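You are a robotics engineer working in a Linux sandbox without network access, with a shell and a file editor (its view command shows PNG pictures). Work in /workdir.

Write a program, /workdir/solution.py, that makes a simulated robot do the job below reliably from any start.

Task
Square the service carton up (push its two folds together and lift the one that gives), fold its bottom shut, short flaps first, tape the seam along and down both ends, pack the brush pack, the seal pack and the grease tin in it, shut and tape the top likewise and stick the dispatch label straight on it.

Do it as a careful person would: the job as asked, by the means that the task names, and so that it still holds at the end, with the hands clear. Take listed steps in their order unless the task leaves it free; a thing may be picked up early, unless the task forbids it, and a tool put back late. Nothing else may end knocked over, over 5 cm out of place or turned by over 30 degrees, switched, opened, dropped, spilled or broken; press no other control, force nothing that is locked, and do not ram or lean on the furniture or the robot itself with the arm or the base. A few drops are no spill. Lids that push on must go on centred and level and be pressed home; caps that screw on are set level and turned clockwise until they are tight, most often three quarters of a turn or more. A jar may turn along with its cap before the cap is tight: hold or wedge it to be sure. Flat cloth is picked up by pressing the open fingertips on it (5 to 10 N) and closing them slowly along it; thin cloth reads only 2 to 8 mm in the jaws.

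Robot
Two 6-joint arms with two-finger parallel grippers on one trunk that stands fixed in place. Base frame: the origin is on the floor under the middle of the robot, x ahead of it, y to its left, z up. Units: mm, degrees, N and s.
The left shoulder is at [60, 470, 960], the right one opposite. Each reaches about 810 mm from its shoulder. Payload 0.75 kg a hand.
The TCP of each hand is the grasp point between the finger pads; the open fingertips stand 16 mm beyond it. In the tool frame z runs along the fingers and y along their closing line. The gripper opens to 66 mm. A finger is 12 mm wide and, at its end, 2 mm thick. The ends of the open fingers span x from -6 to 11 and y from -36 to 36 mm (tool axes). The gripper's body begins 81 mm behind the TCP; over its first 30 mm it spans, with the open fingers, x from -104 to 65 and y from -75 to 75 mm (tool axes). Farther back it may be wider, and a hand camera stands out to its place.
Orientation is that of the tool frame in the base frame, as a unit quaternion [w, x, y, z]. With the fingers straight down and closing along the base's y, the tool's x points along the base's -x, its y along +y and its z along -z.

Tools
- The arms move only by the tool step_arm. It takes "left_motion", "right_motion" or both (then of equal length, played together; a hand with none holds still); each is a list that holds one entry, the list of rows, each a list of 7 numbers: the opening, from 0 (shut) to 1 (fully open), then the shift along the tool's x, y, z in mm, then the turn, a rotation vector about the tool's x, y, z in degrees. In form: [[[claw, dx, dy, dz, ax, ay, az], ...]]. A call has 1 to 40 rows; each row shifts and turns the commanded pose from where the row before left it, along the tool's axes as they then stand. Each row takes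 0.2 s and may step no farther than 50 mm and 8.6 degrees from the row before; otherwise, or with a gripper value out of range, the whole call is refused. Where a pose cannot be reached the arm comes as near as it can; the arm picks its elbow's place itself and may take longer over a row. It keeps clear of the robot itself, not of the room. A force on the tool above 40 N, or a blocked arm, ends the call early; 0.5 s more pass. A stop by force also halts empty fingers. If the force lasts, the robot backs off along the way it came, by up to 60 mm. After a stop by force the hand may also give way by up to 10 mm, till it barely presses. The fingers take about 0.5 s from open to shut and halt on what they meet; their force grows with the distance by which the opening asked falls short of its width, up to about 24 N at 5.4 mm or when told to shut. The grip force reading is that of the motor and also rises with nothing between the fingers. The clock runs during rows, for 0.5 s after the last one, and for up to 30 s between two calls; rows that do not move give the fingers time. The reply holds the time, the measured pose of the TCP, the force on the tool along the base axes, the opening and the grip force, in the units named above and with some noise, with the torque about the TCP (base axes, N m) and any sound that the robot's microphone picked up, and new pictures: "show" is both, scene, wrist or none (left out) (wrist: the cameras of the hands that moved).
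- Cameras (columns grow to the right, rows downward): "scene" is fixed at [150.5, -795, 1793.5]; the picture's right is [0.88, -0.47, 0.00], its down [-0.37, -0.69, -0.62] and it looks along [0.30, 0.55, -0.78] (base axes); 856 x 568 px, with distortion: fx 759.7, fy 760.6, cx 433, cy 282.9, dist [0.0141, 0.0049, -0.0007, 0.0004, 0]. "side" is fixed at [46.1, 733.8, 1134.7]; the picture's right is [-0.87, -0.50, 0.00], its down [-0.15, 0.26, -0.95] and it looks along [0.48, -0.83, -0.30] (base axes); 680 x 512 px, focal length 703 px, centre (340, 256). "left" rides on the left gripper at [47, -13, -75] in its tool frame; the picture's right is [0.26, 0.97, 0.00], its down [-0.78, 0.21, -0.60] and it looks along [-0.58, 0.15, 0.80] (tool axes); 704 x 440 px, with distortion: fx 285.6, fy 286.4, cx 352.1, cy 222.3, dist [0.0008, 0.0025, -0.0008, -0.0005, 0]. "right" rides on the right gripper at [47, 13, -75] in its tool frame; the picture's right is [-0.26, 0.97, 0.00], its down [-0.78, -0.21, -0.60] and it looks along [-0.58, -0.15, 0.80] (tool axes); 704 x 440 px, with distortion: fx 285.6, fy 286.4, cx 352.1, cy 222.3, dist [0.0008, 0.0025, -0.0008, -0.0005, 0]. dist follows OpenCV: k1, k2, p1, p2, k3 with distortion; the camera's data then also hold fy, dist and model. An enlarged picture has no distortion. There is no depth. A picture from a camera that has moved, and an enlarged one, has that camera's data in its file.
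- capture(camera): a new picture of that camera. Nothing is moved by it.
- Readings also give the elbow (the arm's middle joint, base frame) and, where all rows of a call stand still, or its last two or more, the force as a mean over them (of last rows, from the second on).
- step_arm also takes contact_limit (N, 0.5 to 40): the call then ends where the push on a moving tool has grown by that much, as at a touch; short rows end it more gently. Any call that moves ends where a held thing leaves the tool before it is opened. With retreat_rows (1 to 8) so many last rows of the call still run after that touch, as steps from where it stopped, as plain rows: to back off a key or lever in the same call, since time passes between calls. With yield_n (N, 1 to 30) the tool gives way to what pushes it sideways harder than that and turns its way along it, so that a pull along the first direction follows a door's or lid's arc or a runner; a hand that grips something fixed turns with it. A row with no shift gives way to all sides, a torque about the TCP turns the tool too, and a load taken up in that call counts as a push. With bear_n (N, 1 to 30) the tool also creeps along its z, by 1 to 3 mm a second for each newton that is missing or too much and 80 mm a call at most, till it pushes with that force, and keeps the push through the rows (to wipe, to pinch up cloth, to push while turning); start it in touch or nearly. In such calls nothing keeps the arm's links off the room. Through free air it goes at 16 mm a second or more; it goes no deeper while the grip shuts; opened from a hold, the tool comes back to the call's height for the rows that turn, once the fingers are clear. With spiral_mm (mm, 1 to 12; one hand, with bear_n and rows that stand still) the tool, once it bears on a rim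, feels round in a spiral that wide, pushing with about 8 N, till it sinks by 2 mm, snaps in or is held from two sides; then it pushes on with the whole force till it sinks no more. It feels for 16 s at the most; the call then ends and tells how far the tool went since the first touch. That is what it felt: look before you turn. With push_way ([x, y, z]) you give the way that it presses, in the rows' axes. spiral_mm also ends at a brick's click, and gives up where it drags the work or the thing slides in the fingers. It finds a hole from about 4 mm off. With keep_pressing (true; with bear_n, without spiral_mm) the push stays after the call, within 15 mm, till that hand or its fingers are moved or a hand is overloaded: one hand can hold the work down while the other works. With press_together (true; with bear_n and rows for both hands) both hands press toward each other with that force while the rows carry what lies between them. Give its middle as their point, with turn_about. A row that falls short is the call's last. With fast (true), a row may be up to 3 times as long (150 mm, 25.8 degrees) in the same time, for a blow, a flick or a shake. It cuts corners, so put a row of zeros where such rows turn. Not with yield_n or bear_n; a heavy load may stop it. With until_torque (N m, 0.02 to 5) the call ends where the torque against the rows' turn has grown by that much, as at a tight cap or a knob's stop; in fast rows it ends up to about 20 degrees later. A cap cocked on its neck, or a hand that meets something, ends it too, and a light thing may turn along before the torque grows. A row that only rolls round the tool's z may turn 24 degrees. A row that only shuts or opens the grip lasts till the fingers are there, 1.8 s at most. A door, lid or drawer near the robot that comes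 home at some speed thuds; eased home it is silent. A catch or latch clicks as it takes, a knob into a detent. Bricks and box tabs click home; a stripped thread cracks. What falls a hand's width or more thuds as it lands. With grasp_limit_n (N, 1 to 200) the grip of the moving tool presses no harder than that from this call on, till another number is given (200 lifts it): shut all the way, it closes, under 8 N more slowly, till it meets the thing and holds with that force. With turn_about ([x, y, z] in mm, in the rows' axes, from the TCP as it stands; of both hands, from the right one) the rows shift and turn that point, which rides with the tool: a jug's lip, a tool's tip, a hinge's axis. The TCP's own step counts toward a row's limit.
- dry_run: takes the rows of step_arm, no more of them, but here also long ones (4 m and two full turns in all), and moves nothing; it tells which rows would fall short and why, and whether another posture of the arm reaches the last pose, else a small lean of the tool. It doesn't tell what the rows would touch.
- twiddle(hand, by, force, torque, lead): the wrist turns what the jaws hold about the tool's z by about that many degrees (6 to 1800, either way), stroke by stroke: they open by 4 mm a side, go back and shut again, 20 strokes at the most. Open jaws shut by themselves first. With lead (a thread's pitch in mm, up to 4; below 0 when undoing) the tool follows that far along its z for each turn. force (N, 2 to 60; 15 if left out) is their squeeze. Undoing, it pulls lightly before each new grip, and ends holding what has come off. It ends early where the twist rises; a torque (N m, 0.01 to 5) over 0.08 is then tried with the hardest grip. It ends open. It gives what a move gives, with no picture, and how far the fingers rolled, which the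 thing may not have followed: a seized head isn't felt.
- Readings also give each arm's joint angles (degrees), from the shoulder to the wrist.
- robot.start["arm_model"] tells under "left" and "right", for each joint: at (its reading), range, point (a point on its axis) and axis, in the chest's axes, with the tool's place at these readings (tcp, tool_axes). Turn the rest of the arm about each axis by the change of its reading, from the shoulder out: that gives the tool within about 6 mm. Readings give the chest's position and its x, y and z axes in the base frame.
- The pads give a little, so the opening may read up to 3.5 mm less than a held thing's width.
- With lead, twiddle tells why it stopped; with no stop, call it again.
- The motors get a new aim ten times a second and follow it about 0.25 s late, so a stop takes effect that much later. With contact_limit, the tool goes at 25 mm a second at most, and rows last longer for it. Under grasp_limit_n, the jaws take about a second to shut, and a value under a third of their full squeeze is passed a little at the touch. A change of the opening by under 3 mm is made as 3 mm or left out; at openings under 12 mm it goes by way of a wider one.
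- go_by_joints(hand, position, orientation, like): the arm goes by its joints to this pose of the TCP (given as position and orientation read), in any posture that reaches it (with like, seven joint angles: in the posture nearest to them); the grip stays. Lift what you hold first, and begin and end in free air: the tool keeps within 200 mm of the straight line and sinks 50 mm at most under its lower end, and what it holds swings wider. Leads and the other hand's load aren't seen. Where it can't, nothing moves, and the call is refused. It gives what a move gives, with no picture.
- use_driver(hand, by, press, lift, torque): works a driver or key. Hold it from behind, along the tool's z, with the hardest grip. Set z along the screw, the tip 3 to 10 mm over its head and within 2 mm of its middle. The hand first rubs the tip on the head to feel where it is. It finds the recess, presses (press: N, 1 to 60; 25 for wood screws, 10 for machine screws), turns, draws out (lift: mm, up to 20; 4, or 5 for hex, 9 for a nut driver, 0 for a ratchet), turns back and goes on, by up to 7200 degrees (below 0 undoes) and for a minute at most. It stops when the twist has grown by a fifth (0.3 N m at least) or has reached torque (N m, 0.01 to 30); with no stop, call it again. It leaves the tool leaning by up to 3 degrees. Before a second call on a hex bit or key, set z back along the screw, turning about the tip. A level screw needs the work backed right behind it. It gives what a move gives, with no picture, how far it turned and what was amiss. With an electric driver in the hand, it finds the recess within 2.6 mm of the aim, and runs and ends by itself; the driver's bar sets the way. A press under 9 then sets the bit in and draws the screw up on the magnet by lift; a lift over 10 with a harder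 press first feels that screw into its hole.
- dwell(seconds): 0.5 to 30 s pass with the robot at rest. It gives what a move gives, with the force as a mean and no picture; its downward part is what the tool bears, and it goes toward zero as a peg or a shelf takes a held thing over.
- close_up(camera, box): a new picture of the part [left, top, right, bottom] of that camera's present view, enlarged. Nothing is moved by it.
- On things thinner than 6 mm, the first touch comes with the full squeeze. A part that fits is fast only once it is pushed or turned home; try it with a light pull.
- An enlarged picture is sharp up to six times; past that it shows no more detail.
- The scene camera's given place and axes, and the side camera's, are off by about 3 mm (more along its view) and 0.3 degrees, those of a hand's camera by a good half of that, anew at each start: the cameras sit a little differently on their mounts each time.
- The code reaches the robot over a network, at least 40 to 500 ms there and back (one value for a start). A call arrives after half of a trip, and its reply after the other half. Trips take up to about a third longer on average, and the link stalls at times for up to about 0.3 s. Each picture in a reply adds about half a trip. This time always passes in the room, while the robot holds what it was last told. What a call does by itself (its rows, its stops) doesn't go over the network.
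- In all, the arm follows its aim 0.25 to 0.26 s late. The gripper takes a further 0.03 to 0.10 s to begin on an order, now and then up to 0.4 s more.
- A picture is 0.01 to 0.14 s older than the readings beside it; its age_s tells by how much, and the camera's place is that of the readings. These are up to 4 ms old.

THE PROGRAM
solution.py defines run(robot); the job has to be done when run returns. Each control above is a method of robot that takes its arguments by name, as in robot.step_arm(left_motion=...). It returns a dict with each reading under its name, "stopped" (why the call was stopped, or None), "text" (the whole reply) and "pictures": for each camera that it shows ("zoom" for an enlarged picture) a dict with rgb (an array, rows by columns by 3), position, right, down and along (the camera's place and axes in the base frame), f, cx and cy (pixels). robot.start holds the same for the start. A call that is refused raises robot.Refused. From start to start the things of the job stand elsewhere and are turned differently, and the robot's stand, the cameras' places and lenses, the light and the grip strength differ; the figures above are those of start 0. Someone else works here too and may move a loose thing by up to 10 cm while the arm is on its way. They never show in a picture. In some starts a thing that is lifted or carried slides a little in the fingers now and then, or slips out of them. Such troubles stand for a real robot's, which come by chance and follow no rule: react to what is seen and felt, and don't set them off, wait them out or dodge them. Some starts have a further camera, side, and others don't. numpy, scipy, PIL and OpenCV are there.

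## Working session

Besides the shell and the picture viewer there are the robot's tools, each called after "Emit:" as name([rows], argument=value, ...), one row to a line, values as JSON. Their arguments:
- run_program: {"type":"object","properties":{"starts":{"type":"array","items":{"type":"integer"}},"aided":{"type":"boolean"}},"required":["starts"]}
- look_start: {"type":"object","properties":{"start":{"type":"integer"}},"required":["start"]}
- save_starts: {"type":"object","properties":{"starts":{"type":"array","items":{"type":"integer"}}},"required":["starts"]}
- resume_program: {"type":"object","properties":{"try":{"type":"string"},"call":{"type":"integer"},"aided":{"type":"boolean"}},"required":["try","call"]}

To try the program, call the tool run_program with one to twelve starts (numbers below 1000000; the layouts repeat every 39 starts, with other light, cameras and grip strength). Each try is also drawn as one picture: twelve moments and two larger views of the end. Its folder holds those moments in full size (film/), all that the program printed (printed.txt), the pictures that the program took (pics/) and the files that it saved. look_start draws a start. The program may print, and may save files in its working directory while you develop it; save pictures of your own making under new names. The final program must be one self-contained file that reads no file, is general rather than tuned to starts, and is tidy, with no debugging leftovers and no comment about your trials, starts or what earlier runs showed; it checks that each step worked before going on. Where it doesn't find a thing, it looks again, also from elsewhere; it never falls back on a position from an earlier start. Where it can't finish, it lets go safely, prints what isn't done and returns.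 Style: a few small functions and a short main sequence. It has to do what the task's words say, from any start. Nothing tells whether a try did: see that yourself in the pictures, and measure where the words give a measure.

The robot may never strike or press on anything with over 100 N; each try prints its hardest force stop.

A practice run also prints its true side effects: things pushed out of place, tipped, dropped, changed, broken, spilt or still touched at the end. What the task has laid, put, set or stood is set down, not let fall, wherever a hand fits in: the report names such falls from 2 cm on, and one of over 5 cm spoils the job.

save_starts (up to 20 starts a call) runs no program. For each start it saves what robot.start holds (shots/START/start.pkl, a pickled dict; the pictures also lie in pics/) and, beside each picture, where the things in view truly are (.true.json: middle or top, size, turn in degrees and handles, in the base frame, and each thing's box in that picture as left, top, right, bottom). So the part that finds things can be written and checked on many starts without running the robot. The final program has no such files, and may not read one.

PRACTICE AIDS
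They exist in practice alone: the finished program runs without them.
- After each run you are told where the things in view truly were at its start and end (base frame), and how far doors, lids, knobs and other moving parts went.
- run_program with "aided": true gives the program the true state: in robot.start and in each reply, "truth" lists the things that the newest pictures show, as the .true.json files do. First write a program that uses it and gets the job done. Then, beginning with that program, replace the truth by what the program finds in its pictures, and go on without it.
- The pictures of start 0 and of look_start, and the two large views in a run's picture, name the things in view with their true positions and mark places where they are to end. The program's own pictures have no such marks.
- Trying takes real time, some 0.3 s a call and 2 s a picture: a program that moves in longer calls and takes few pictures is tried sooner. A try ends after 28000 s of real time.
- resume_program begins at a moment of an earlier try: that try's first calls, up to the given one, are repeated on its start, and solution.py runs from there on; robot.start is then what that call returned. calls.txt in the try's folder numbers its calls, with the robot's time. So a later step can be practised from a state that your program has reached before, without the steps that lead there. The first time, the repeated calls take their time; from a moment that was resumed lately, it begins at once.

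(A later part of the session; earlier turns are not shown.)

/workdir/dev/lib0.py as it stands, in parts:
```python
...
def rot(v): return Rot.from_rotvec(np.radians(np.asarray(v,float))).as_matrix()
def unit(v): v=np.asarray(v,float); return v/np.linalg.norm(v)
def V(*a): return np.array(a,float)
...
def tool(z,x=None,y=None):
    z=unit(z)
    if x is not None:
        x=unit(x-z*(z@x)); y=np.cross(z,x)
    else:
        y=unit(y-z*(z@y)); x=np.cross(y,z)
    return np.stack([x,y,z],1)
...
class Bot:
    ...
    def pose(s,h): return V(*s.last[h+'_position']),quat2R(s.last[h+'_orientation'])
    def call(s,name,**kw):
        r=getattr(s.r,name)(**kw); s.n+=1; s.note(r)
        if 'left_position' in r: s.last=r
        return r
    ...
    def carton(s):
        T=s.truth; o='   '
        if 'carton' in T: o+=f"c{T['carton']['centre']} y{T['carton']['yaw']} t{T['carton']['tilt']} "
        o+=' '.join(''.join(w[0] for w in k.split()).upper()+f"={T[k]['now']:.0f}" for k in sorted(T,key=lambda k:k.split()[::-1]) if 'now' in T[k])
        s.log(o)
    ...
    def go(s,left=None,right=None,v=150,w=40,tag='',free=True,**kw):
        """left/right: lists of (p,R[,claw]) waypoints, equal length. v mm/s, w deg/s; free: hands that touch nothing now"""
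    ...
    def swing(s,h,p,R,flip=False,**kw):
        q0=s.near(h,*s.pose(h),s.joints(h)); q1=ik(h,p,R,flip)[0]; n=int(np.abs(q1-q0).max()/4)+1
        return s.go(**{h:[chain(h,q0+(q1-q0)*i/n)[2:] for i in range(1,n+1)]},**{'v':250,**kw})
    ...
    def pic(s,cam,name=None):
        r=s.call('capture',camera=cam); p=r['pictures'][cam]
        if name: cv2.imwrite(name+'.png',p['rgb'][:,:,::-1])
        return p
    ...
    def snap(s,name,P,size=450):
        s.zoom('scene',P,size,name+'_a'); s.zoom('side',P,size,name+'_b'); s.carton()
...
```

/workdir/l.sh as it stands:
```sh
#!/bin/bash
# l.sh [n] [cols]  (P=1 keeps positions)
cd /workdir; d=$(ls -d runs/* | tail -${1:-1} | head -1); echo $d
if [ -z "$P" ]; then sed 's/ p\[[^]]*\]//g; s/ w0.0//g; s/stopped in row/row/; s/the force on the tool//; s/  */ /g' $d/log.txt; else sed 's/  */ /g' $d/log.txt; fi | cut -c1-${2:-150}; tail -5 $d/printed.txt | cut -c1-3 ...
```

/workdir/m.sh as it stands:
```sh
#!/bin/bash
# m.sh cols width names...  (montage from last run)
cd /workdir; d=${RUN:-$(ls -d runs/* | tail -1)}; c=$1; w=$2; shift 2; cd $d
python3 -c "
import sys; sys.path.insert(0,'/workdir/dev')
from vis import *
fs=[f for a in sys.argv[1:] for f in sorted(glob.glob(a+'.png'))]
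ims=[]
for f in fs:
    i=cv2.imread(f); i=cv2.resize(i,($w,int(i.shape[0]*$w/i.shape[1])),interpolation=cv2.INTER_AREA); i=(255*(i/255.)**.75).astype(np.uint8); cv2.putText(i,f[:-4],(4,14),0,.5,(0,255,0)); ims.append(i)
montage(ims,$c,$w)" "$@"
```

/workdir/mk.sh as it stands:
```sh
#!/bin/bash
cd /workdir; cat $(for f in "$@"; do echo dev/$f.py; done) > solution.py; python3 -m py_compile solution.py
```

View /tmp/m.png

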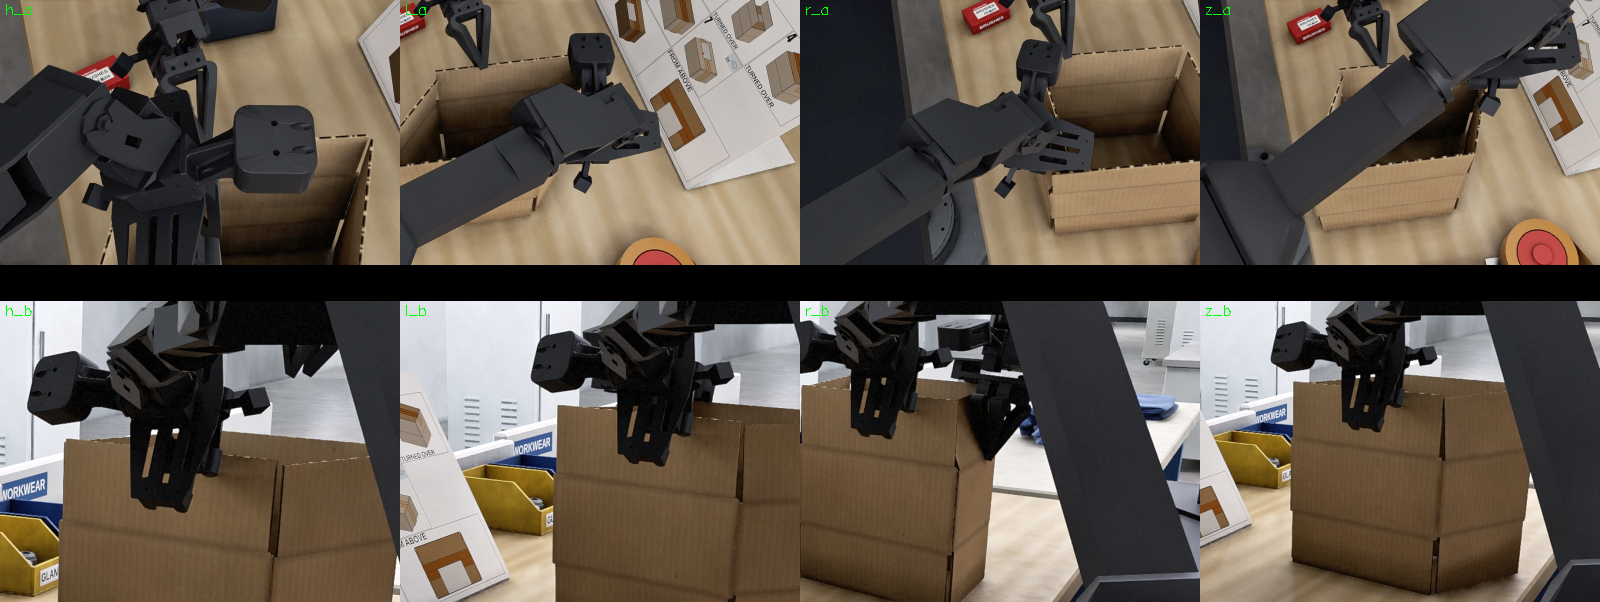

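```bash
cd /workdir
cat > dev/e8.py <<'E'
def tip(p,R,y=0): return (p-R@V(2,y,16),R)
def run(robot):
    b=Bot(robot); b.pic('scene'); T=b.seen
    def flap(name,steps):
        b.pic('scene'); T=b.seen; W=V(*T[name+' wall']['centre']); O=V(*T[{'left':'right','right':'left'}[name]+' wall']['centre']); a=unit(T[name+' bottom flap']['axis']); e=np.cross(a,Z); e*=np.sign(e@(O-W)); H=W+46.5*Z+1.5*e; k=np.cross(Z,e)
        s=a*np.sign(-a[1])
        def P(ph,off=0):
            t=np.interp(ph,[0,60,100],[35,35,0]); R=rot(k*t)@tool(-Z*np.cos(.2*(1-t/35))-s*np.sin(.2*(1-t/35)),x=s)
            q=rot(k*ph)@(75*Z-4*e)-rot(k*59)@Z*np.interp(ph,[0,59],[14,32]) if ph<59 else rot(k*ph)@(43*Z-4*e)
            return (*tip(H+q+off*Z,R),0)
        b.go(right=(b.pose('right')[0]*V(1,1,0)+1100*Z,b.pose('right')[1],0)); b.swing('right',*P(0,60)[:2]); b.go(right=P(0,15),v=120)
        last=0
        for m in steps:
            path=[ph for ph in range(0,160,10) if last<=ph<=m]
            b.go(right=[P(p) for p in path],v=30,tag=f'{name}{m}',free=last==0); b.carton()
            if m==steps[-1]: b.snap(name[0],W+60*Z,350)
            if m>60: b.go(right=P(m,65),v=60,free=False); b.carton()
            last=m
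        b.go(right=(b.pose('right')[0]+80*Z,b.pose('right')[1]))
    flap('right',[30,60,90,110,130]); flap('left',[30,90,140]); b.snap('z',V(428,-234,900),400)
E
./mk.sh lib0 e8
```

```text
(no output)
```

Emit:
resume_program(try="029_start1", call=48, aided=true)

```text
start 1: the program ran to its end; ended at 137 s after 32 calls; force stops 0; side effects: none; picture: runs/032_start1/film.png
truly, at the start (base frame, mm): service carton middle [435.0, -66.0, 742.0], turned -100.0 degrees; brush pack middle [335.0, 120.0, 755.0], turned 16.0 degrees; service carton inside top [391.0, -59.0, 818.0], turned -100.0 degrees; seal pack middle [433.0, 399.0, 753.0], turned -142.0 degrees; grease tin middle [553.0, 334.0, 757.0], turned 23.0 degrees; dispatch label middle [525.0, 218.0, 815.0], turned -91.0 degrees; label feeder middle [551.0, 217.0, 777.0], turned -91.0 degrees; service carton front bottom flap middle [348.0, -51.0, 742.0], turned to 0.0 degrees (shut 90.0, open 0.0); service carton back bottom flap middle [322.0, -199.0, 751.0], turned to 0.0 degrees (shut 90.0, open 0.0); service carton left bottom flap middle [358.0, -17.0, 748.0], turned to 0.0 degrees (shut 90.0, open 0.0); service carton back wall middle [410.0, -214.0, 751.0], turned to 178.0 degrees (shut 90.0, open 0.0); service carton left wall middle [441.0, -32.0, 748.0], turned to 2.0 degrees (shut 90.0, open 0.0); service carton right bottom flap middle [320.0, -234.0, 744.0], turned to -0.0 degrees (shut 90.0, open 0.0); service carton right wall middle [404.0, -249.0, 744.0], turned to 2.0 degrees (shut 90.0, open 0.0); service carton front top flap middle [523.0, -81.0, 742.0], turned to 0.0 degrees (shut 90.0, open 0.0); service carton left top flap middle [525.0, -46.0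, 748.0], turned to 0.0 degrees (shut 90.0, open 0.0)
truly, at the end (base frame, mm): service carton middle [467.0, -188.0, 866.0], turned 153.0 degrees; brush pack middle [335.0, 120.0, 755.0], turned 16.0 degrees; seal pack middle [433.0, 399.0, 753.0], turned -142.0 degrees; grease tin middle [553.0, 334.0, 757.0], turned 23.0 degrees; dispatch label middle [525.0, 218.0, 815.0], turned -91.0 degrees; service carton left bottom flap middle [505.0, -291.0, 943.0], turned to 38.1 degrees (shut 90.0, open 0.0); service carton front bottom flap middle [467.0, -188.0, 955.0], turned to -1.5 degrees (shut 90.0, open 0.0); service carton left wall middle [525.0, -304.0, 866.0], turned to 84.1 degrees (shut 90.0, open 0.0); service carton back bottom flap middle [383.0, -319.0, 955.0], turned to -2.4 degrees (shut 90.0, open 0.0); service carton back wall middle [384.0, -318.0, 866.0], turned to 95.9 degrees (shut 90.0, open 0.0); service carton right bottom flap middle [346.0, -215.0, 943.0], turned to 37.9 degrees (shut 90.0, open 0.0); label feeder middle [551.0, 217.0, 777.0], turned -91.0 degrees; service carton left top flap middle [525.0, -304.0, 782.0], turned to -0.0 degrees (shut 90.0, open 0.0); service carton right wall middle [326.0, -202.0, 866.0], turned to 84.1 degrees (shut 90.0, open 0.0); service carton front top flap middle [467.0, -189.0, 778.0], turned to 1.1 degrees (shut 90.0, open 0.0); red tape gun middle [550.0, -436.0, 769.0], turned -9.0 degrees
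truly, parts that move: service carton front bottom flap turns from 90 (shut) to 0 (open) degrees: 0 at the start, -2.5 to 0.3 on the way, -1.5 at the end; service carton back bottom flap turns from 90 (shut) to 0 (open) degrees: 0 at the start, -3.3 to 0 on the way, -2.4 at the end; service carton left bottom flap turns from 90 (shut) to 0 (open) degrees: 0 at the start, 0 to 74.1 on the way, 38.1 at the end; service carton back wall turns from 90 (shut) to 0 (open) degrees: 178 at the start, 93.1 to 178 on the way, 95.9 at the end; service carton left wall turns from 90 (shut) to 0 (open) degrees: 2 at the start, 2 to 86.9 on the way, 84.1 at the end; service carton right bottom flap turns from 90 (shut) to 0 (open) degrees: -0 at the start, -0 to 77.9 on the way, 37.9 at the end; service carton right wall turns from 90 (shut) to 0 (open) degrees: 2 at the start, 2 to 86.9 on the way, 84.1 at the end; service carton front top flap turns from 90 (shut) to 0 (open) degrees: 0 at the start, 0 to 4.3 on the way, 1.1 at the end
```

```bash
cd /workdir; ./l.sh 1 150; ./m.sh 3 500 '?_a' '?_b'
```

```text
runs/032_start1
#3 t87 R e[-1.2 -1.3 6.4] r0.7 F[-0.5 0.4 -4.5]
#4 t92 R e[ 2.5 -1.3 1.7] r0.3 F[-7.4 -3.4 -3.9]
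#5 t93 R e[0. 0.7 0.4] r0.1 F[ 1.9 -0.2 3. ]
#6 right30 t95 R e[-0.9 1.8 9.2] r1.2 F[-7.8 -4.1 9.6]
 c[469.0, -167.0, 866.0] y165.0 t90 BBF=-3 FBF=0 LBF=0 RBF=18 BTF=-1 RTF=-0 BW=106 LW=74 RW=74
#7 right60 t98 R e[0.1 0.1 1.5] r0.4 F[1.6 0.3 6.3]
 c[462.0, -185.0, 866.0] y154.0 t90 BBF=-3 FBF=0 LBF=-0 RBF=56 BTF=-0 FTF=1 RTF=-0 BW=95 LW=85 RW=85
#8 right90 t100 R e[0.2 3.1 6.9] r1.1 F[6.5 4.2 7.2]
 c[461.0, -186.0, 866.0] y154.0 t90 BBF=-3 FBF=0 LBF=-0 RBF=78 BTF=0 FTF=1 RTF=-0 BW=93 LW=87 RW=87
#9 t102 R e[-1.8 1.5 -0.6] r0.4 F[-0.1 0.4 -5.1]
 c[471.0, -194.0, 866.0] y154.0 t90 BBF=-3 FBF=0 LBF=-0 RBF=38 BTF=1 RTF=-0 BW=94 LW=86 RW=86
#10 right110 t106 R e[ 1.4 6. 11.8] r2.0 F[ 0.7 2.4 22.6]
 c[500.0, -204.0, 866.0] y155.0 t90 BBF=-3 FBF=0 LBF=-0 RBF=38 BTF=-3 FTF=4 RTF=-0 BW=96 LW=84 RW=84
#11 t107 R e[-2.2 1.4 -0.2] r0.4 F[-0.7 -0.3 -4.7]
 c[499.0, -207.0, 866.0] y155.0 t90 BBF=-3 FBF=0 LBF=-0 RBF=38 BTF=-0 FTF=2 RTF=-0 BW=96 RW=84
#12 right130 t111 R e[-2.2 3.2 2.9] r0.6 F[ 0. 1.2 10.4]
 c[501.0, -207.0, 866.0] y156.0 t90 BBF=-3 FBF=0 LBF=-0 RBF=38 BTF=-0 FTF=2 RTF=-0 BW=95 LW=85 RW=85
 c[501.0, -207.0, 866.0] y156.0 t90 BBF=-3 FBF=0 LBF=-0 RBF=38 BTF=-0 FTF=2 RTF=-0 BW=95 LW=85 RW=85
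#17 t114 R e[-1.9 1.1 -1. ] r0.3 F[ 0.1 -0.1 -5. ]
 c[501.0, -208.0, 866.0] y156.0 t90 BBF=-3 FBF=0 LBF=-0 RBF=38 BTF=-0 FTF=1 RTF=-0 BW=96 RW=84
#18 t115 R e[-0.4 -0.3 -0.2] r0.4 F[ 0.3 -0.3 -4.4]
#20 t116 R e[ 0.5 -1.1 -0.3] r0.4 F[-5.2 -3.9 -4.8]
#21 t119 R e[ 0.6 0.4 -1.7] r0.6 F[-8.9 -4.4 -2.4]
#22 t120 R e[ 0.3 -1.1 -0.2] r0.4 F[1.8 0.1 2.5]
#23 left30 t122 R e[ 2.6 -0.2 13.9] r2.1 F[7.8 2.4 9.3]
 c[501.0, -208.0, 866.0] y156.0 t90 BBF=-3 FBF=0 LBF=20 RBF=38 FTF=1 LTF=0 BW=96 LW=84 RW=84
#24 left90 t126 R e[ 3.6 -0.9 10.7] r1.6 F[-7.3 -4.3 6.1]
 c[502.0, -200.0, 866.0] y153.0 t90 BBF=-3 FBF=-2 LBF=74 RBF=38 BTF=-1 FTF=3 LTF=-0 BW=93 LW=87 RW=87
#25 t128 R e[ 0.1 -0.7 -2.8] r0.6 F[ 0.3 0.4 -4. ]
 c[489.0, -195.0, 866.0] y153.0 t90 BBF=-3 FBF=-2 LBF=36 RBF=38 FTF=2 LTF=-0 BW=95 LW=85 RW=85
#26 left140 t133 R e[4.1 3. 6.4] r1.2 F[-3.7 -1.3 4.8]
 c[467.0, -189.0, 867.0] y153.0 t90 BBF=-2 FBF=-2 LBF=38 RBF=38 BTF=0 FTF=1 LTF=-0 BW=96 LW=84
 c[468.0, -189.0, 867.0] y153.0 t90 BBF=-2 FBF=-2 LBF=38 RBF=38 BTF=0 FTF=1 LTF=-0 BW=96 LW=84
#29 t135 R e[ 0.2 -0.1 -4.1] r0.5 F[-0.2 -0.5 -4.4]
 c[467.0, -188.0, 866.0] y153.0 t90 BBF=-2 FBF=-2 LBF=38 RBF=38 BTF=0 FTF=1 LTF=-0 BW=96 LW=84
#30 t136 R e[ 1.2 -0.1 -2.9] r0.4 F[-6.9 -1.9 -3.7]
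 c[467.0, -188.0, 866.0] y153.0 t90 BBF=-2 FBF=-2 LBF=38 RBF=38 FTF=1 LTF=-0 BW=96 LW=84 RW=84
```

View /tmp/m.png

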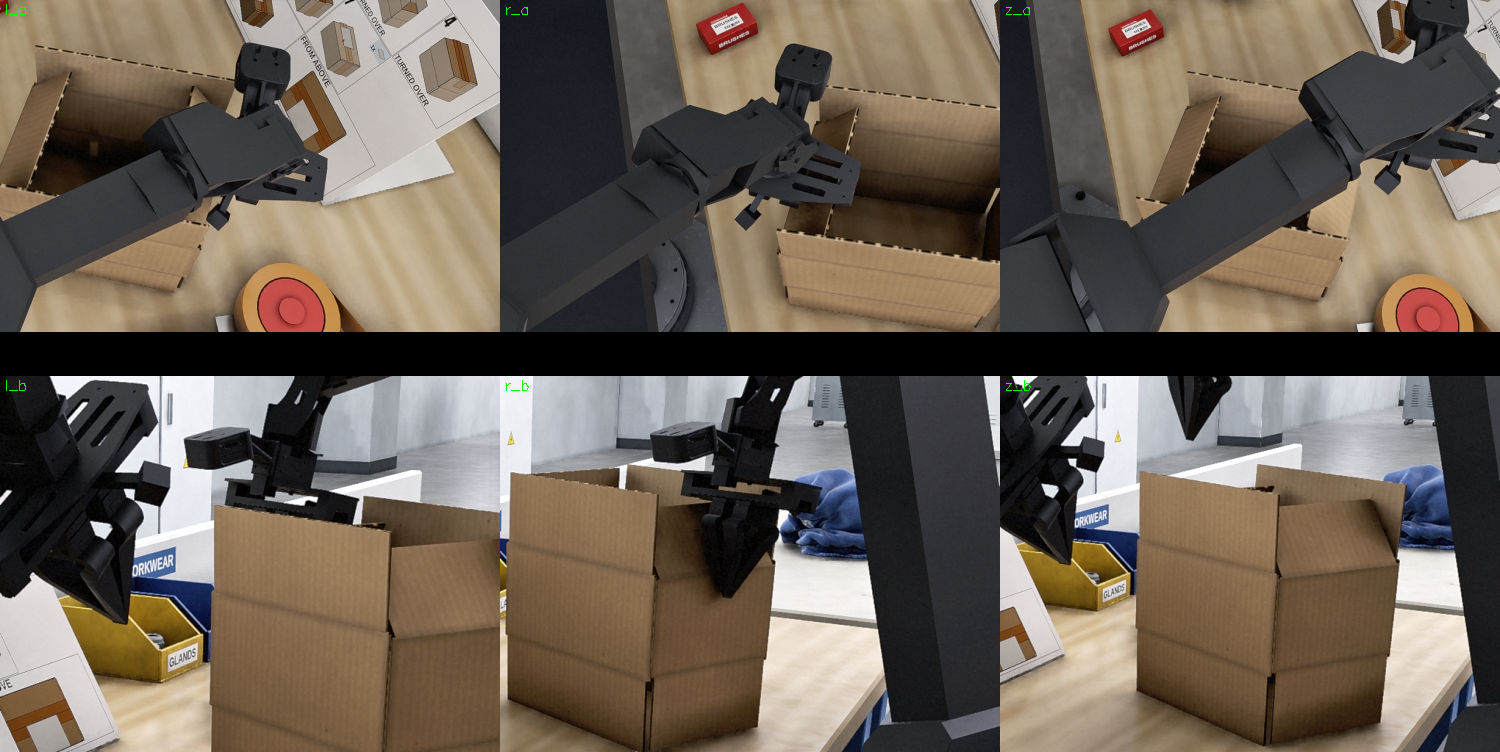

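```bash
cd /workdir
tail -3 runs/032_start1/calls.txt; cat > dev/e9.py <<'E'
def tip(p,R,y=0): return (p-R@V(2,y,16),R)
def run(robot):
    b=Bot(robot); b.claw['right']=0
    def flap(name,m,hold=0):
        b.pic('scene'); T=b.seen; W=V(*T[name+' wall']['centre']); O=V(*T[{'left':'right','right':'left'}[name]+' wall']['centre']); a=unit(T[name+' bottom flap']['axis']); e=np.cross(a,Z); e*=np.sign(e@(O-W)); H=W+46.5*Z+1.5*e; k=np.cross(Z,e)
        s=a*np.sign(-a[1]); ph0=T[name+' bottom flap']['now']
        def P(ph,off=0):
            t=np.interp(ph,[0,60,110],[35,35,0]); l=.33*(1-t/35); R=rot(k*t)@tool(-Z*np.cos(l)-s*np.sin(l),x=s)
            q=rot(k*ph)@(75*Z-4*e)-rot(k*59)@Z*np.interp(ph,[0,59],[10,18]) if ph<59 else rot(k*ph)@(np.interp(ph,[60,120,160],[57,55,45])*Z-4*e)
            return (*tip(H+q+off*Z-s*18*(1-t/35),R),0)
        b.go(right=(b.pose('right')[0]*V(1,1,0)+1090*Z,b.pose('right')[1],0)); b.go(right=[P(ph0,80),P(ph0,15)],v=120)
        b.go(right=[P(p) for p in np.arange(ph0,m+1,8)],v=30,tag=f'{name}{m}'); b.carton()
        if hold: b.snap(name[0],W+60*Z,350); b.call('dwell',seconds=hold); b.carton()
        b.go(right=[P(p,6) for p in np.arange(m,m-50,-10)]+[P(m-50,70)],v=60,free=False); b.carton()
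    flap('right',110); flap('right',135); flap('right',135,20); flap('left',160,1); b.snap('z',V(428,-234,900),400)
E
./mk.sh lib0 e9
```

```text
78 136.3 s step_arm
79 136.4 s close_up
80 136.6 s close_up
```

Emit:
resume_program(try="032_start1", call=78, aided=true)

```text
start 1: the program ran to its end; ended at 210 s after 30 calls; force stops 0; side effects: none; picture: runs/033_start1/film.png
truly, at the start (base frame, mm): service carton middle [435.0, -66.0, 742.0], turned -100.0 degrees; brush pack middle [335.0, 120.0, 755.0], turned 16.0 degrees; service carton inside top [391.0, -59.0, 818.0], turned -100.0 degrees; seal pack middle [433.0, 399.0, 753.0], turned -142.0 degrees; grease tin middle [553.0, 334.0, 757.0], turned 23.0 degrees; dispatch label middle [525.0, 218.0, 815.0], turned -91.0 degrees; label feeder middle [551.0, 217.0, 777.0], turned -91.0 degrees; service carton front bottom flap middle [348.0, -51.0, 742.0], turned to 0.0 degrees (shut 90.0, open 0.0); service carton back bottom flap middle [322.0, -199.0, 751.0], turned to 0.0 degrees (shut 90.0, open 0.0); service carton left bottom flap middle [358.0, -17.0, 748.0], turned to 0.0 degrees (shut 90.0, open 0.0); service carton back wall middle [410.0, -214.0, 751.0], turned to 178.0 degrees (shut 90.0, open 0.0); service carton left wall middle [441.0, -32.0, 748.0], turned to 2.0 degrees (shut 90.0, open 0.0); service carton right bottom flap middle [320.0, -234.0, 744.0], turned to -0.0 degrees (shut 90.0, open 0.0); service carton right wall middle [404.0, -249.0, 744.0], turned to 2.0 degrees (shut 90.0, open 0.0); service carton front top flap middle [523.0, -81.0, 742.0], turned to 0.0 degrees (shut 90.0, open 0.0); service carton left top flap middle [525.0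, -46.0, 748.0], turned to 0.0 degrees (shut 90.0, open 0.0)
truly, at the end (base frame, mm): service carton middle [489.0, -193.0, 866.0], turned 148.0 degrees; brush pack middle [335.0, 120.0, 755.0], turned 16.0 degrees; service carton inside top [448.0, -258.0, 911.0], turned 148.0 degrees; seal pack middle [433.0, 399.0, 753.0], turned -142.0 degrees; grease tin middle [553.0, 334.0, 757.0], turned 23.0 degrees; dispatch label middle [525.0, 218.0, 815.0], turned -91.0 degrees; service carton front bottom flap middle [490.0, -193.0, 955.0], turned to -1.4 degrees (shut 90.0, open 0.0); service carton left bottom flap middle [510.0, -296.0, 925.0], turned to 71.6 degrees (shut 90.0, open 0.0); service carton back bottom flap middle [400.0, -321.0, 955.0], turned to -3.1 degrees (shut 90.0, open 0.0); service carton right bottom flap middle [381.0, -218.0, 923.0], turned to 75.3 degrees (shut 90.0, open 0.0); service carton left wall middle [540.0, -316.0, 866.0], turned to 87.4 degrees (shut 90.0, open 0.0); service carton back wall middle [401.0, -320.0, 866.0], turned to 92.6 degrees (shut 90.0, open 0.0); service carton right wall middle [351.0, -197.0, 866.0], turned to 87.4 degrees (shut 90.0, open 0.0); service carton front top flap middle [489.0, -194.0, 778.0], turned to 0.8 degrees (shut 90.0, open 0.0); service carton left top flap middle [540.0, -316.0, 782.0], turned to -0.0 degrees (shut 90.0, open 0.0); service carton back top flap middle [402.0, -319.0, 778.0], turned to 1.4 degrees (shut 90.0, open 0.0)
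truly, parts that move: service carton front bottom flap turns from 90 (shut) to 0 (open) degrees: 0 at the start, -2.5 to 0.3 on the way, -1.4 at the end; service carton back bottom flap turns from 90 (shut) to 0 (open) degrees: 0 at the start, -6.6 to 0 on the way, -3.1 at the end; service carton left bottom flap turns from 90 (shut) to 0 (open) degrees: 0 at the start, 0 to 127.4 on the way, 71.6 at the end; service carton back wall turns from 90 (shut) to 0 (open) degrees: 178 at the start, 90.7 to 178 on the way, 92.6 at the end; service carton left wall turns from 90 (shut) to 0 (open) degrees: 2 at the start, 2 to 89.3 on the way, 87.4 at the end; service carton right bottom flap turns from 90 (shut) to 0 (open) degrees: -0 at the start, -0 to 125.7 on the way, 75.3 at the end; service carton right wall turns from 90 (shut) to 0 (open) degrees: 2 at the start, 2 to 89.3 on the way, 87.4 at the end; service carton front top flap turns from 90 (shut) to 0 (open) degrees: 0 at the start, 0 to 4.3 on the way, 0.8 at the end
```

```bash
cd /workdir; ./l.sh 1 150 | grep -v '^#[0-9]* t'; ./m.sh 3 500 '?_a' '?_b'
```

```text
runs/033_start1
#4 right110 t145 R e[ 0.5 -0.6 5.1] r0.8 F[7. 3.4 3.1]
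 c[463.0, -186.0, 866.0] y152.0 t90 BBF=-7 FBF=-1 LBF=36 RBF=104 BTF=2 FTF=2 RTF=0 BW=91 LW=89 RW=89
 c[464.0, -191.0, 866.0] y153.0 t90 BBF=-3 FBF=-1 LBF=36 RBF=53 BTF=2 RTF=0 BW=94 LW=86 RW=86
#9 right135 t157 R e[ 1.6 -0.1 2.2] r0.3 F[ 2.9 -1.1 5.9]
 c[456.0, -186.0, 866.0] y153.0 t90 BBF=-4 FBF=-1 LBF=36 RBF=125 BTF=2 FTF=1 RTF=0 BW=91 LW=89 RW=89
 c[455.0, -186.0, 866.0] y155.0 t90 BBF=-3 FBF=-1 LBF=36 RBF=64 FTF=1 RTF=0 BW=93 LW=87 RW=87
#14 right135 t168 R e[0.6 1. 3.6] r0.7 F[3. 0.1 5.6]
 c[452.0, -184.0, 866.0] y155.0 t90 BBF=-3 FBF=-1 LBF=36 RBF=122 BTF=1 FTF=1 RTF=0 BW=92 LW=88 RW=88
 c[452.0, -184.0, 866.0] y155.0 t90 BBF=-3 FBF=-1 LBF=36 RBF=122 BTF=1 FTF=1 RTF=0 BW=92 LW=88 RW=88
 c[452.0, -184.0, 866.0] y155.0 t90 BBF=-3 FBF=-1 LBF=36 RBF=126 BTF=1 FTF=1 RTF=0 BW=92 LW=88 RW=88
 c[448.0, -182.0, 866.0] y155.0 t90 BBF=-3 FBF=-1 LBF=36 RBF=76 FTF=1 RTF=0 BW=93 LW=87 RW=87
#24 left160 t205 R e[-0.7 2.4 4.3] r0.7 F[-7.9 -0.9 2.5]
 c[486.0, -189.0, 866.0] y149.0 t90 BBF=-3 FBF=-1 LBF=127 RBF=75 BTF=2 FTF=1 LTF=-0 BW=93 LW=87 RW=87
 c[486.0, -189.0, 866.0] y149.0 t90 BBF=-3 FBF=-1 LBF=127 RBF=75 BTF=2 FTF=1 LTF=-0 BW=93 LW=87 RW=87
 c[486.0, -189.0, 866.0] y149.0 t90 BBF=-3 FBF=-1 LBF=127 RBF=75 BTF=2 FTF=1 LTF=-0 BW=93 LW=87 RW=87
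 c[489.0, -193.0, 866.0] y148.0 t90 BBF=-3 FBF=-1 LBF=72 RBF=75 BTF=1 FTF=1 LTF=-0 BW=93 LW=87 RW=87
 c[489.0, -193.0, 866.0] y148.0 t90 BBF=-3 FBF=-1 LBF=72 RBF=75 BTF=1 FTF=1 LTF=-0 BW=93 LW=87 RW=87
```

View /tmp/m.png

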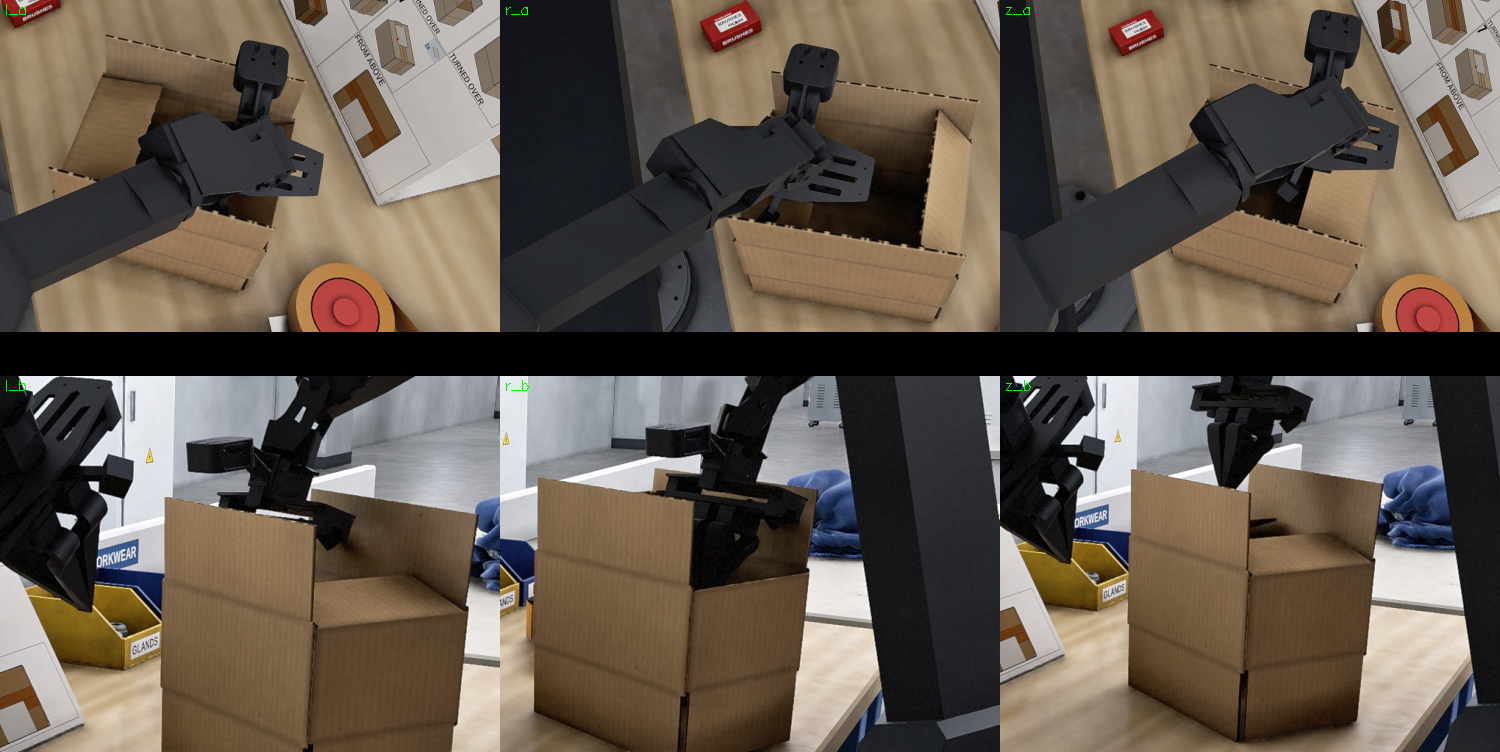

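```bash
cd /workdir
tail -3 runs/033_start1/calls.txt | head -1; python3 - <<'E'
s=open('dev/e9.py').read()
s=s.replace("if hold: b.snap(name[0],W+60*Z,350); b.call('dwell',seconds=hold); b.carton()","for i in range(hold//30): b.call('dwell',seconds=30)\n        b.carton()")
s=s[:s.index("    flap('right',110)")]+"    flap('right',148,30); flap('right',148,60); flap('right',148,120); b.call('dwell',seconds=30); b.carton(); flap('left',148,120); b.call('dwell',seconds=30); b.carton(); b.go(right=(b.pose('right')[0]+100*Z,b.pose('right')[1]))\n"
s=s.replace("[57,55,45]","[57,57,57]")
open('dev/e9.py','w').write(s)
E
./mk.sh lib0 e9
```

```text
106 209.6 s step_arm
```

Emit:
resume_program(try="033_start1", call=106, aided=true)

```text
start 1: the program ran to its end; ended at 655 s after 34 calls; force stops 0; side effects: none; picture: runs/034_start1/film.png
truly, at the start (base frame, mm): service carton middle [435.0, -66.0, 742.0], turned -100.0 degrees; brush pack middle [335.0, 120.0, 755.0], turned 16.0 degrees; service carton inside top [391.0, -59.0, 818.0], turned -100.0 degrees; seal pack middle [433.0, 399.0, 753.0], turned -142.0 degrees; grease tin middle [553.0, 334.0, 757.0], turned 23.0 degrees; dispatch label middle [525.0, 218.0, 815.0], turned -91.0 degrees; label feeder middle [551.0, 217.0, 777.0], turned -91.0 degrees; service carton front bottom flap middle [348.0, -51.0, 742.0], turned to 0.0 degrees (shut 90.0, open 0.0); service carton back bottom flap middle [322.0, -199.0, 751.0], turned to 0.0 degrees (shut 90.0, open 0.0); service carton left bottom flap middle [358.0, -17.0, 748.0], turned to 0.0 degrees (shut 90.0, open 0.0); service carton back wall middle [410.0, -214.0, 751.0], turned to 178.0 degrees (shut 90.0, open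 0.0); service carton left wall middle [441.0, -32.0, 748.0], turned to 2.0 degrees (shut 90.0, open 0.0); service carton right bottom flap middle [320.0, -234.0, 744.0], turned to -0.0 degrees (shut 90.0, open 0.0); service carton right wall middle [404.0, -249.0, 744.0], turned to 2.0 degrees (shut 90.0, open 0.0); service carton front top flap middle [523.0, -81.0, 742.0], turned to 0.0 degrees (shut 90.0, open 0.0); service carton left top flap middle [525.0, -46.0, 748.0], turned to 0.0 degrees (shut 90.0, open 0.0)
truly, at the end (base frame, mm): service carton middle [436.0, -145.0, 866.0], turned 156.0 degrees; brush pack middle [335.0, 120.0, 755.0], turned 16.0 degrees; service carton inside top [404.0, -215.0, 911.0], turned 156.0 degrees; seal pack middle [433.0, 399.0, 753.0], turned -142.0 degrees; grease tin middle [553.0, 334.0, 757.0], turned 23.0 degrees; dispatch label middle [525.0, 218.0, 815.0], turned -91.0 degrees; service carton front bottom flap middle [436.0, -144.0, 955.0], turned to -1.3 degrees (shut 90.0, open 0.0); service carton back bottom flap middle [365.0, -284.0, 955.0], turned to -3.1 degrees (shut 90.0, open 0.0); service carton left bottom flap middle [469.0, -243.0, 920.0], turned to 79.1 degrees (shut 90.0, open 0.0); service carton right bottom flap middle [333.0, -184.0, 920.0], turned to 80.1 degrees (shut 90.0, open 0.0); service carton back wall middle [366.0, -282.0, 866.0], turned to 92.6 degrees (shut 90.0, open 0.0); label feeder middle [551.0, 217.0, 777.0], turned -91.0 degrees; service carton left wall middle [503.0, -260.0, 866.0], turned to 87.4 degrees (shut 90.0, open 0.0); service carton right wall middle [299.0, -167.0, 866.0], turned to 87.4 degrees (shut 90.0, open 0.0); service carton front top flap middle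 [435.0, -145.0, 778.0], turned to 1.1 degrees (shut 90.0, open 0.0); service carton left top flap middle [503.0, -260.0, 782.0], turned to -0.0 degrees (shut 90.0, open 0.0)
truly, parts that move: service carton front bottom flap turns from 90 (shut) to 0 (open) degrees: 0 at the start, -1.5 to 0 on the way, -1.3 at the end; service carton back bottom flap turns from 90 (shut) to 0 (open) degrees: 0 at the start, -6.6 to 0 on the way, -3.1 at the end; service carton left bottom flap turns from 90 (shut) to 0 (open) degrees: 0 at the start, 0 to 131 on the way, 79.1 at the end; service carton back wall turns from 90 (shut) to 0 (open) degrees: 178 at the start, 90.7 to 178 on the way, 92.6 at the end; service carton left wall turns from 90 (shut) to 0 (open) degrees: 2 at the start, 2 to 89.3 on the way, 87.4 at the end; service carton right bottom flap turns from 90 (shut) to 0 (open) degrees: -0 at the start, -0 to 133 on the way, 80.1 at the end; service carton right wall turns from 90 (shut) to 0 (open) degrees: 2 at the start, 2 to 89.3 on the way, 87.4 at the end; service carton front top flap turns from 90 (shut) to 0 (open) degrees: 0 at the start, 0 to 1.5 on the way, 1.1 at the end
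```

```bash
cd /workdir; ./l.sh 1 150 | grep -v '^#[0-9]* t'; tail -2 runs/034_start1/calls.txt
```

```text
runs/034_start1
#4 right148 t218 R e[ 2.2 -1.9 1.3] r0.6 F[ 2.2 -0.2 5. ]
 c[476.0, -183.0, 866.0] y149.0 t90 BBF=-3 FBF=-1 LBF=72 RBF=132 BTF=1 FTF=1 LTF=-0 RTF=0 BW=92 LW=88 RW=88
 c[460.0, -172.0, 866.0] y151.0 t90 BBF=-3 FBF=-1 LBF=72 RBF=123 BTF=1 FTF=1 LTF=-0 RTF=0 BW=93 LW=87 RW=87
 c[457.0, -169.0, 866.0] y151.0 t90 BBF=-3 FBF=-1 LBF=71 RBF=80 BTF=1 FTF=1 RTF=0 BW=93 LW=87 RW=87
#10 right148 t260 R e[ 3.1 -2.3 1.9] r0.3 F[ 2.7 -0.5 5.1]
 c[450.0, -165.0, 866.0] y152.0 t90 BBF=-3 FBF=-1 LBF=71 RBF=133 BTF=1 FTF=1 RTF=0 BW=93 LW=87 RW=87
 c[443.0, -160.0, 866.0] y153.0 t90 BBF=-3 FBF=-1 LBF=71 RBF=133 BTF=1 FTF=1 RTF=0 BW=93 LW=87 RW=87
 c[434.0, -155.0, 866.0] y154.0 t90 BBF=-3 FBF=-1 LBF=71 RBF=80 BTF=1 FTF=1 RTF=0 BW=93 LW=87 RW=87
#17 right148 t332 R e[ 0.7 -0.9 0.9] r0.6 F[2.3 0. 5.4]
 c[420.0, -146.0, 866.0] y156.0 t90 BBF=-3 FBF=-1 LBF=71 RBF=132 BTF=1 FTF=1 RTF=0 BW=92 LW=88 RW=88
 c[405.0, -138.0, 866.0] y158.0 t90 BBF=-3 FBF=-1 LBF=71 RBF=126 BTF=1 FTF=1 RTF=0 BW=93 LW=87 RW=87
 c[399.0, -135.0, 866.0] y158.0 t90 BBF=-3 FBF=-1 LBF=71 RBF=80 BTF=1 FTF=1 RTF=0 BW=93 LW=87 RW=87
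 c[399.0, -135.0, 866.0] y158.0 t90 BBF=-3 FBF=-1 LBF=71 RBF=80 BTF=1 FTF=1 RTF=0 BW=93 LW=87 RW=87
#27 left148 t497 R e[1. 1.4 2. ] r0.6 F[-7.1 -2.6 3.5]
 c[420.0, -137.0, 866.0] y157.0 t90 BBF=-3 FBF=-1 LBF=129 RBF=80 BTF=1 FTF=1 LTF=-0 BW=93 LW=87 RW=87
 c[424.0, -137.0, 866.0] y157.0 t90 BBF=-3 FBF=-1 LBF=131 RBF=80 BTF=1 FTF=1 LTF=-0 BW=93 LW=87 RW=87
 c[436.0, -145.0, 866.0] y156.0 t90 BBF=-3 FBF=-1 LBF=79 RBF=80 BTF=1 FTF=1 LTF=-0 BW=93 LW=87 RW=87
 c[436.0, -145.0, 866.0] y156.0 t90 BBF=-3 FBF=-1 LBF=79 RBF=80 BTF=1 FTF=1 LTF=-0 BW=93 LW=87 RW=87
139 653.4 s dwell
140 655.0 s step_arm
```

```bash
cd /workdir
cat > dev/e10.py <<'E'
def tip(p,R,y=0): return (p-R@V(2,y,16),R)
def run(robot):
    b=Bot(robot); b.claw['right']=0
    def flap(name,m,hold=0):
        b.pic('scene'); T=b.seen; W=V(*T[name+' wall']['centre']) if name=='back' else V(*T['carton']['centre']); O=V(*T['carton' if name=='back' else 'back wall']['centre']); a=unit(T[name+' bottom flap']['axis']); e=np.cross(a,Z); e*=np.sign(e@(O-W)); H=W+50.5*Z+1.5*e; k=np.cross(Z,e)
        s=a*np.sign(-a[0]); ph0=T[name+' bottom flap']['now']
        def P(ph,off=0):
            t=np.interp(ph,[0,50,90],[35,35,0]); R=rot(k*t)@tool(-Z,x=s)
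            q=rot(k*ph)@(75*Z-4*e)-rot(k*59)@Z*np.interp(ph,[0,59],[10,18]) if ph<59 else rot(k*ph)@(57*Z-4*e)
            return (*tip(H+q+off*Z,R),0)
        b.go(right=(b.pose('right')[0]*V(1,1,0)+1100*Z,b.pose('right')[1],0)); b.swing('right',*P(ph0,80)[:2]); b.go(right=P(ph0,15),v=120)
        for a0,a1 in((ph0,20),(20,50),(50,m)):
            b.go(right=[P(p) for p in np.linspace(a0,a1,5)],v=30,tag=f'{name}{a1}',free=a0==ph0); b.carton()
        b.snap(name[0],W+60*Z,350); b.call('dwell',seconds=hold); b.carton()
        b.go(right=[P(p,6) for p in np.arange(m,m-50,-10)]+[P(m-50,90)],v=60,free=False); b.carton()
    flap('front',98,20); flap('back',98,20); b.snap('z',V(400,-214,900),400)
E
./mk.sh lib0 e10
```

```text
(no output)
```

Emit:
resume_program(try="034_start1", call=140, aided=true)

```text
start 1: the program ran to its end; ended at 730 s after 26 calls; force stops 2, the hardest at 48 N; side effects: none; picture: runs/035_start1/film.png
truly, at the start (base frame, mm): service carton middle [435.0, -66.0, 742.0], turned -100.0 degrees; brush pack middle [335.0, 120.0, 755.0], turned 16.0 degrees; service carton inside top [391.0, -59.0, 818.0], turned -100.0 degrees; seal pack middle [433.0, 399.0, 753.0], turned -142.0 degrees; grease tin middle [553.0, 334.0, 757.0], turned 23.0 degrees; dispatch label middle [525.0, 218.0, 815.0], turned -91.0 degrees; label feeder middle [551.0, 217.0, 777.0], turned -91.0 degrees; service carton front bottom flap middle [348.0, -51.0, 742.0], turned to 0.0 degrees (shut 90.0, open 0.0); service carton back bottom flap middle [322.0, -199.0, 751.0], turned to 0.0 degrees (shut 90.0, open 0.0); service carton left bottom flap middle [358.0, -17.0, 748.0], turned to 0.0 degrees (shut 90.0, open 0.0); service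 carton back wall middle [410.0, -214.0, 751.0], turned to 178.0 degrees (shut 90.0, open 0.0); service carton left wall middle [441.0, -32.0, 748.0], turned to 2.0 degrees (shut 90.0, open 0.0); service carton right bottom flap middle [320.0, -234.0, 744.0], turned to -0.0 degrees (shut 90.0, open 0.0); service carton right wall middle [404.0, -249.0, 744.0], turned to 2.0 degrees (shut 90.0, open 0.0); service carton front top flap middle [523.0, -81.0, 742.0], turned to 0.0 degrees (shut 90.0, open 0.0); service carton left top flap middle [525.0, -46.0, 748.0], turned to 0.0 degrees (shut 90.0, open 0.0)
truly, at the end (base frame, mm): service carton middle [400.0, -158.0, 866.0], turned 164.0 degrees; brush pack middle [335.0, 120.0, 755.0], turned 16.0 degrees; service carton inside top [379.0, -231.0, 911.0], turned 164.0 degrees; seal pack middle [433.0, 399.0, 753.0], turned -142.0 degrees; grease tin middle [553.0, 334.0, 757.0], turned 23.0 degrees; dispatch label middle [525.0, 218.0, 815.0], turned -91.0 degrees; service carton back bottom flap middle [353.0, -301.0, 955.0], turned to 4.2 degrees (shut 90.0, open 0.0); service carton back wall middle [353.0, -304.0, 866.0], turned to 92.0 degrees (shut 90.0, open 0.0); service carton right bottom flap middle [305.0, -211.0, 919.0], turned to 80.3 degrees (shut 90.0, open 0.0); service carton left bottom flap middle [448.0, -250.0, 920.0], turned to 79.1 degrees (shut 90.0, open 0.0); service carton front bottom flap middle [400.0, -159.0, 955.0], turned to 2.5 degrees (shut 90.0, open 0.0); service carton right wall middle [269.0, -199.0, 866.0], turned to 88.0 degrees (shut 90.0, open 0.0); service carton left wall middle [484.0, -262.0, 866.0], turned to 88.0 degrees (shut 90.0, open 0.0); service carton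 back top flap middle [351.0, -308.0, 778.0], turned to -6.1 degrees (shut 90.0, open 0.0); label feeder middle [551.0, 217.0, 777.0], turned -91.0 degrees; service carton right top flap middle [269.0, -199.0, 781.0], turned to 0.0 degrees (shut 90.0, open 0.0)
truly, parts that move: service carton front bottom flap turns from 90 (shut) to 0 (open) degrees: 0 at the start, -1.4 to 14.2 on the way, 2.5 at the end; service carton back bottom flap turns from 90 (shut) to 0 (open) degrees: 0 at the start, -3.3 to 16.8 on the way, 4.2 at the end; service carton left bottom flap turns from 90 (shut) to 0 (open) degrees: 0 at the start, 0 to 131 on the way, 79.1 at the end; service carton back wall turns from 90 (shut) to 0 (open) degrees: 178 at the start, 90.1 to 178 on the way, 92 at the end; service carton left wall turns from 90 (shut) to 0 (open) degrees: 2 at the start, 2 to 89.9 on the way, 88 at the end; service carton right bottom flap turns from 90 (shut) to 0 (open) degrees: -0 at the start, -0 to 133 on the way, 80.3 at the end; service carton right wall turns from 90 (shut) to 0 (open) degrees: 2 at the start, 2 to 89.9 on the way, 88 at the end; service carton front top flap turns from 90 (shut) to 0 (open) degrees: 0 at the start, -3.5 to 1.2 on the way, -1.3 at the end
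```

```bash
cd /workdir; ./l.sh 1 150 | grep -v '^#[0-9]* t'; ./m.sh 3 500 '?_a' '?_b'; tail -3 runs/035_start1/calls.txt
```

```text
runs/035_start1
#5 front20 t665 R e[0.8 1.7 5.9] r0.8 F[7.1 5.3 4. ]
 c[430.0, -159.0, 866.0] y155.0 t90 BBF=-3 FBF=3 LBF=79 RBF=80 FTF=-0 LTF=-0 BW=92 LW=88 RW=88
#6 front50 t667 R e[ 1.2 6.2 26.1] r3.6 F[ 3.9 5. 15.9]
 c[426.0, -168.0, 866.0] y154.0 t90 BBF=-3 FBF=14 LBF=80 RBF=80 FTF=-4 LTF=-0 BW=90 LW=90 RW=90
#7 front98 t670 R e[ 0.9 -0. 0.6] r0.3 F[-7.1 -6. -1.1]
 c[368.0, -249.0, 866.0] y165.0 t90 BBF=-3 FBF=2 LBF=79 RBF=80 FTF=-1 LTF=-0 BW=92 LW=88 RW=88
 c[368.0, -249.0, 866.0] y165.0 t90 BBF=-3 FBF=2 LBF=79 RBF=80 FTF=-1 LTF=-0 BW=92 LW=88 RW=88
 c[368.0, -249.0, 866.0] y165.0 t90 BBF=-3 FBF=2 LBF=79 RBF=80 FTF=-1 LTF=-0 BW=92 LW=88 RW=88
 c[368.0, -249.0, 866.0] y165.0 t90 BBF=-3 FBF=2 LBF=79 RBF=80 FTF=-1 LTF=-0 BW=92 LW=88 RW=88
#18 back20 t704 R e[ 0.5 -1.3 6.2] r1.0 F[-6.9 -5.5 13. ]
 c[370.0, -243.0, 866.0] y164.0 t90 BBF=11 FBF=2 LBF=79 RBF=80 BTF=-2 RTF=0 BW=91 LW=89 RW=89
#19 back50 t706 R e[ 1.6 -1.1 22.9] r3.2 F[-8.2 -3.9 36.2]
 c[376.0, -221.0, 863.0] y164.0 t90 BBF=17 FBF=2 LBF=79 RBF=81 BTF=-20 RTF=0 BW=90 LW=90 RW=90
#20 back98 t707 R e[ -0.8 -10.8 70.3] r33.0 F[-5.7 -5.7 3.7] STOP row 3 (right hand): passed its limit at 47 N (the readings are from after the
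 c[375.0, -224.0, 864.0] y164.0 t89 BBF=16 FBF=2 LBF=80 RBF=80 BTF=-8 RTF=0 BW=90 LW=90 RW=90
 c[375.0, -224.0, 864.0] y164.0 t89 BBF=16 FBF=2 LBF=80 RBF=80 BTF=-8 RTF=0 BW=90 LW=90 RW=90
 c[376.0, -222.0, 864.0] y164.0 t89 BBF=15 FBF=2 LBF=79 RBF=80 BTF=-7 RTF=0 BW=90 LW=90 RW=90
 c[400.0, -158.0, 866.0] y164.0 t90 BBF=4 FBF=2 LBF=79 RBF=80 BTF=-6 RTF=0 BW=92 LW=88 RW=88
 c[400.0, -158.0, 866.0] y164.0 t90 BBF=4 FBF=2 LBF=79 RBF=80 BTF=-6 RTF=0 BW=92 LW=88 RW=88
164 729.7 s step_arm
165 729.9 s close_up
166 730.0 s close_up
```

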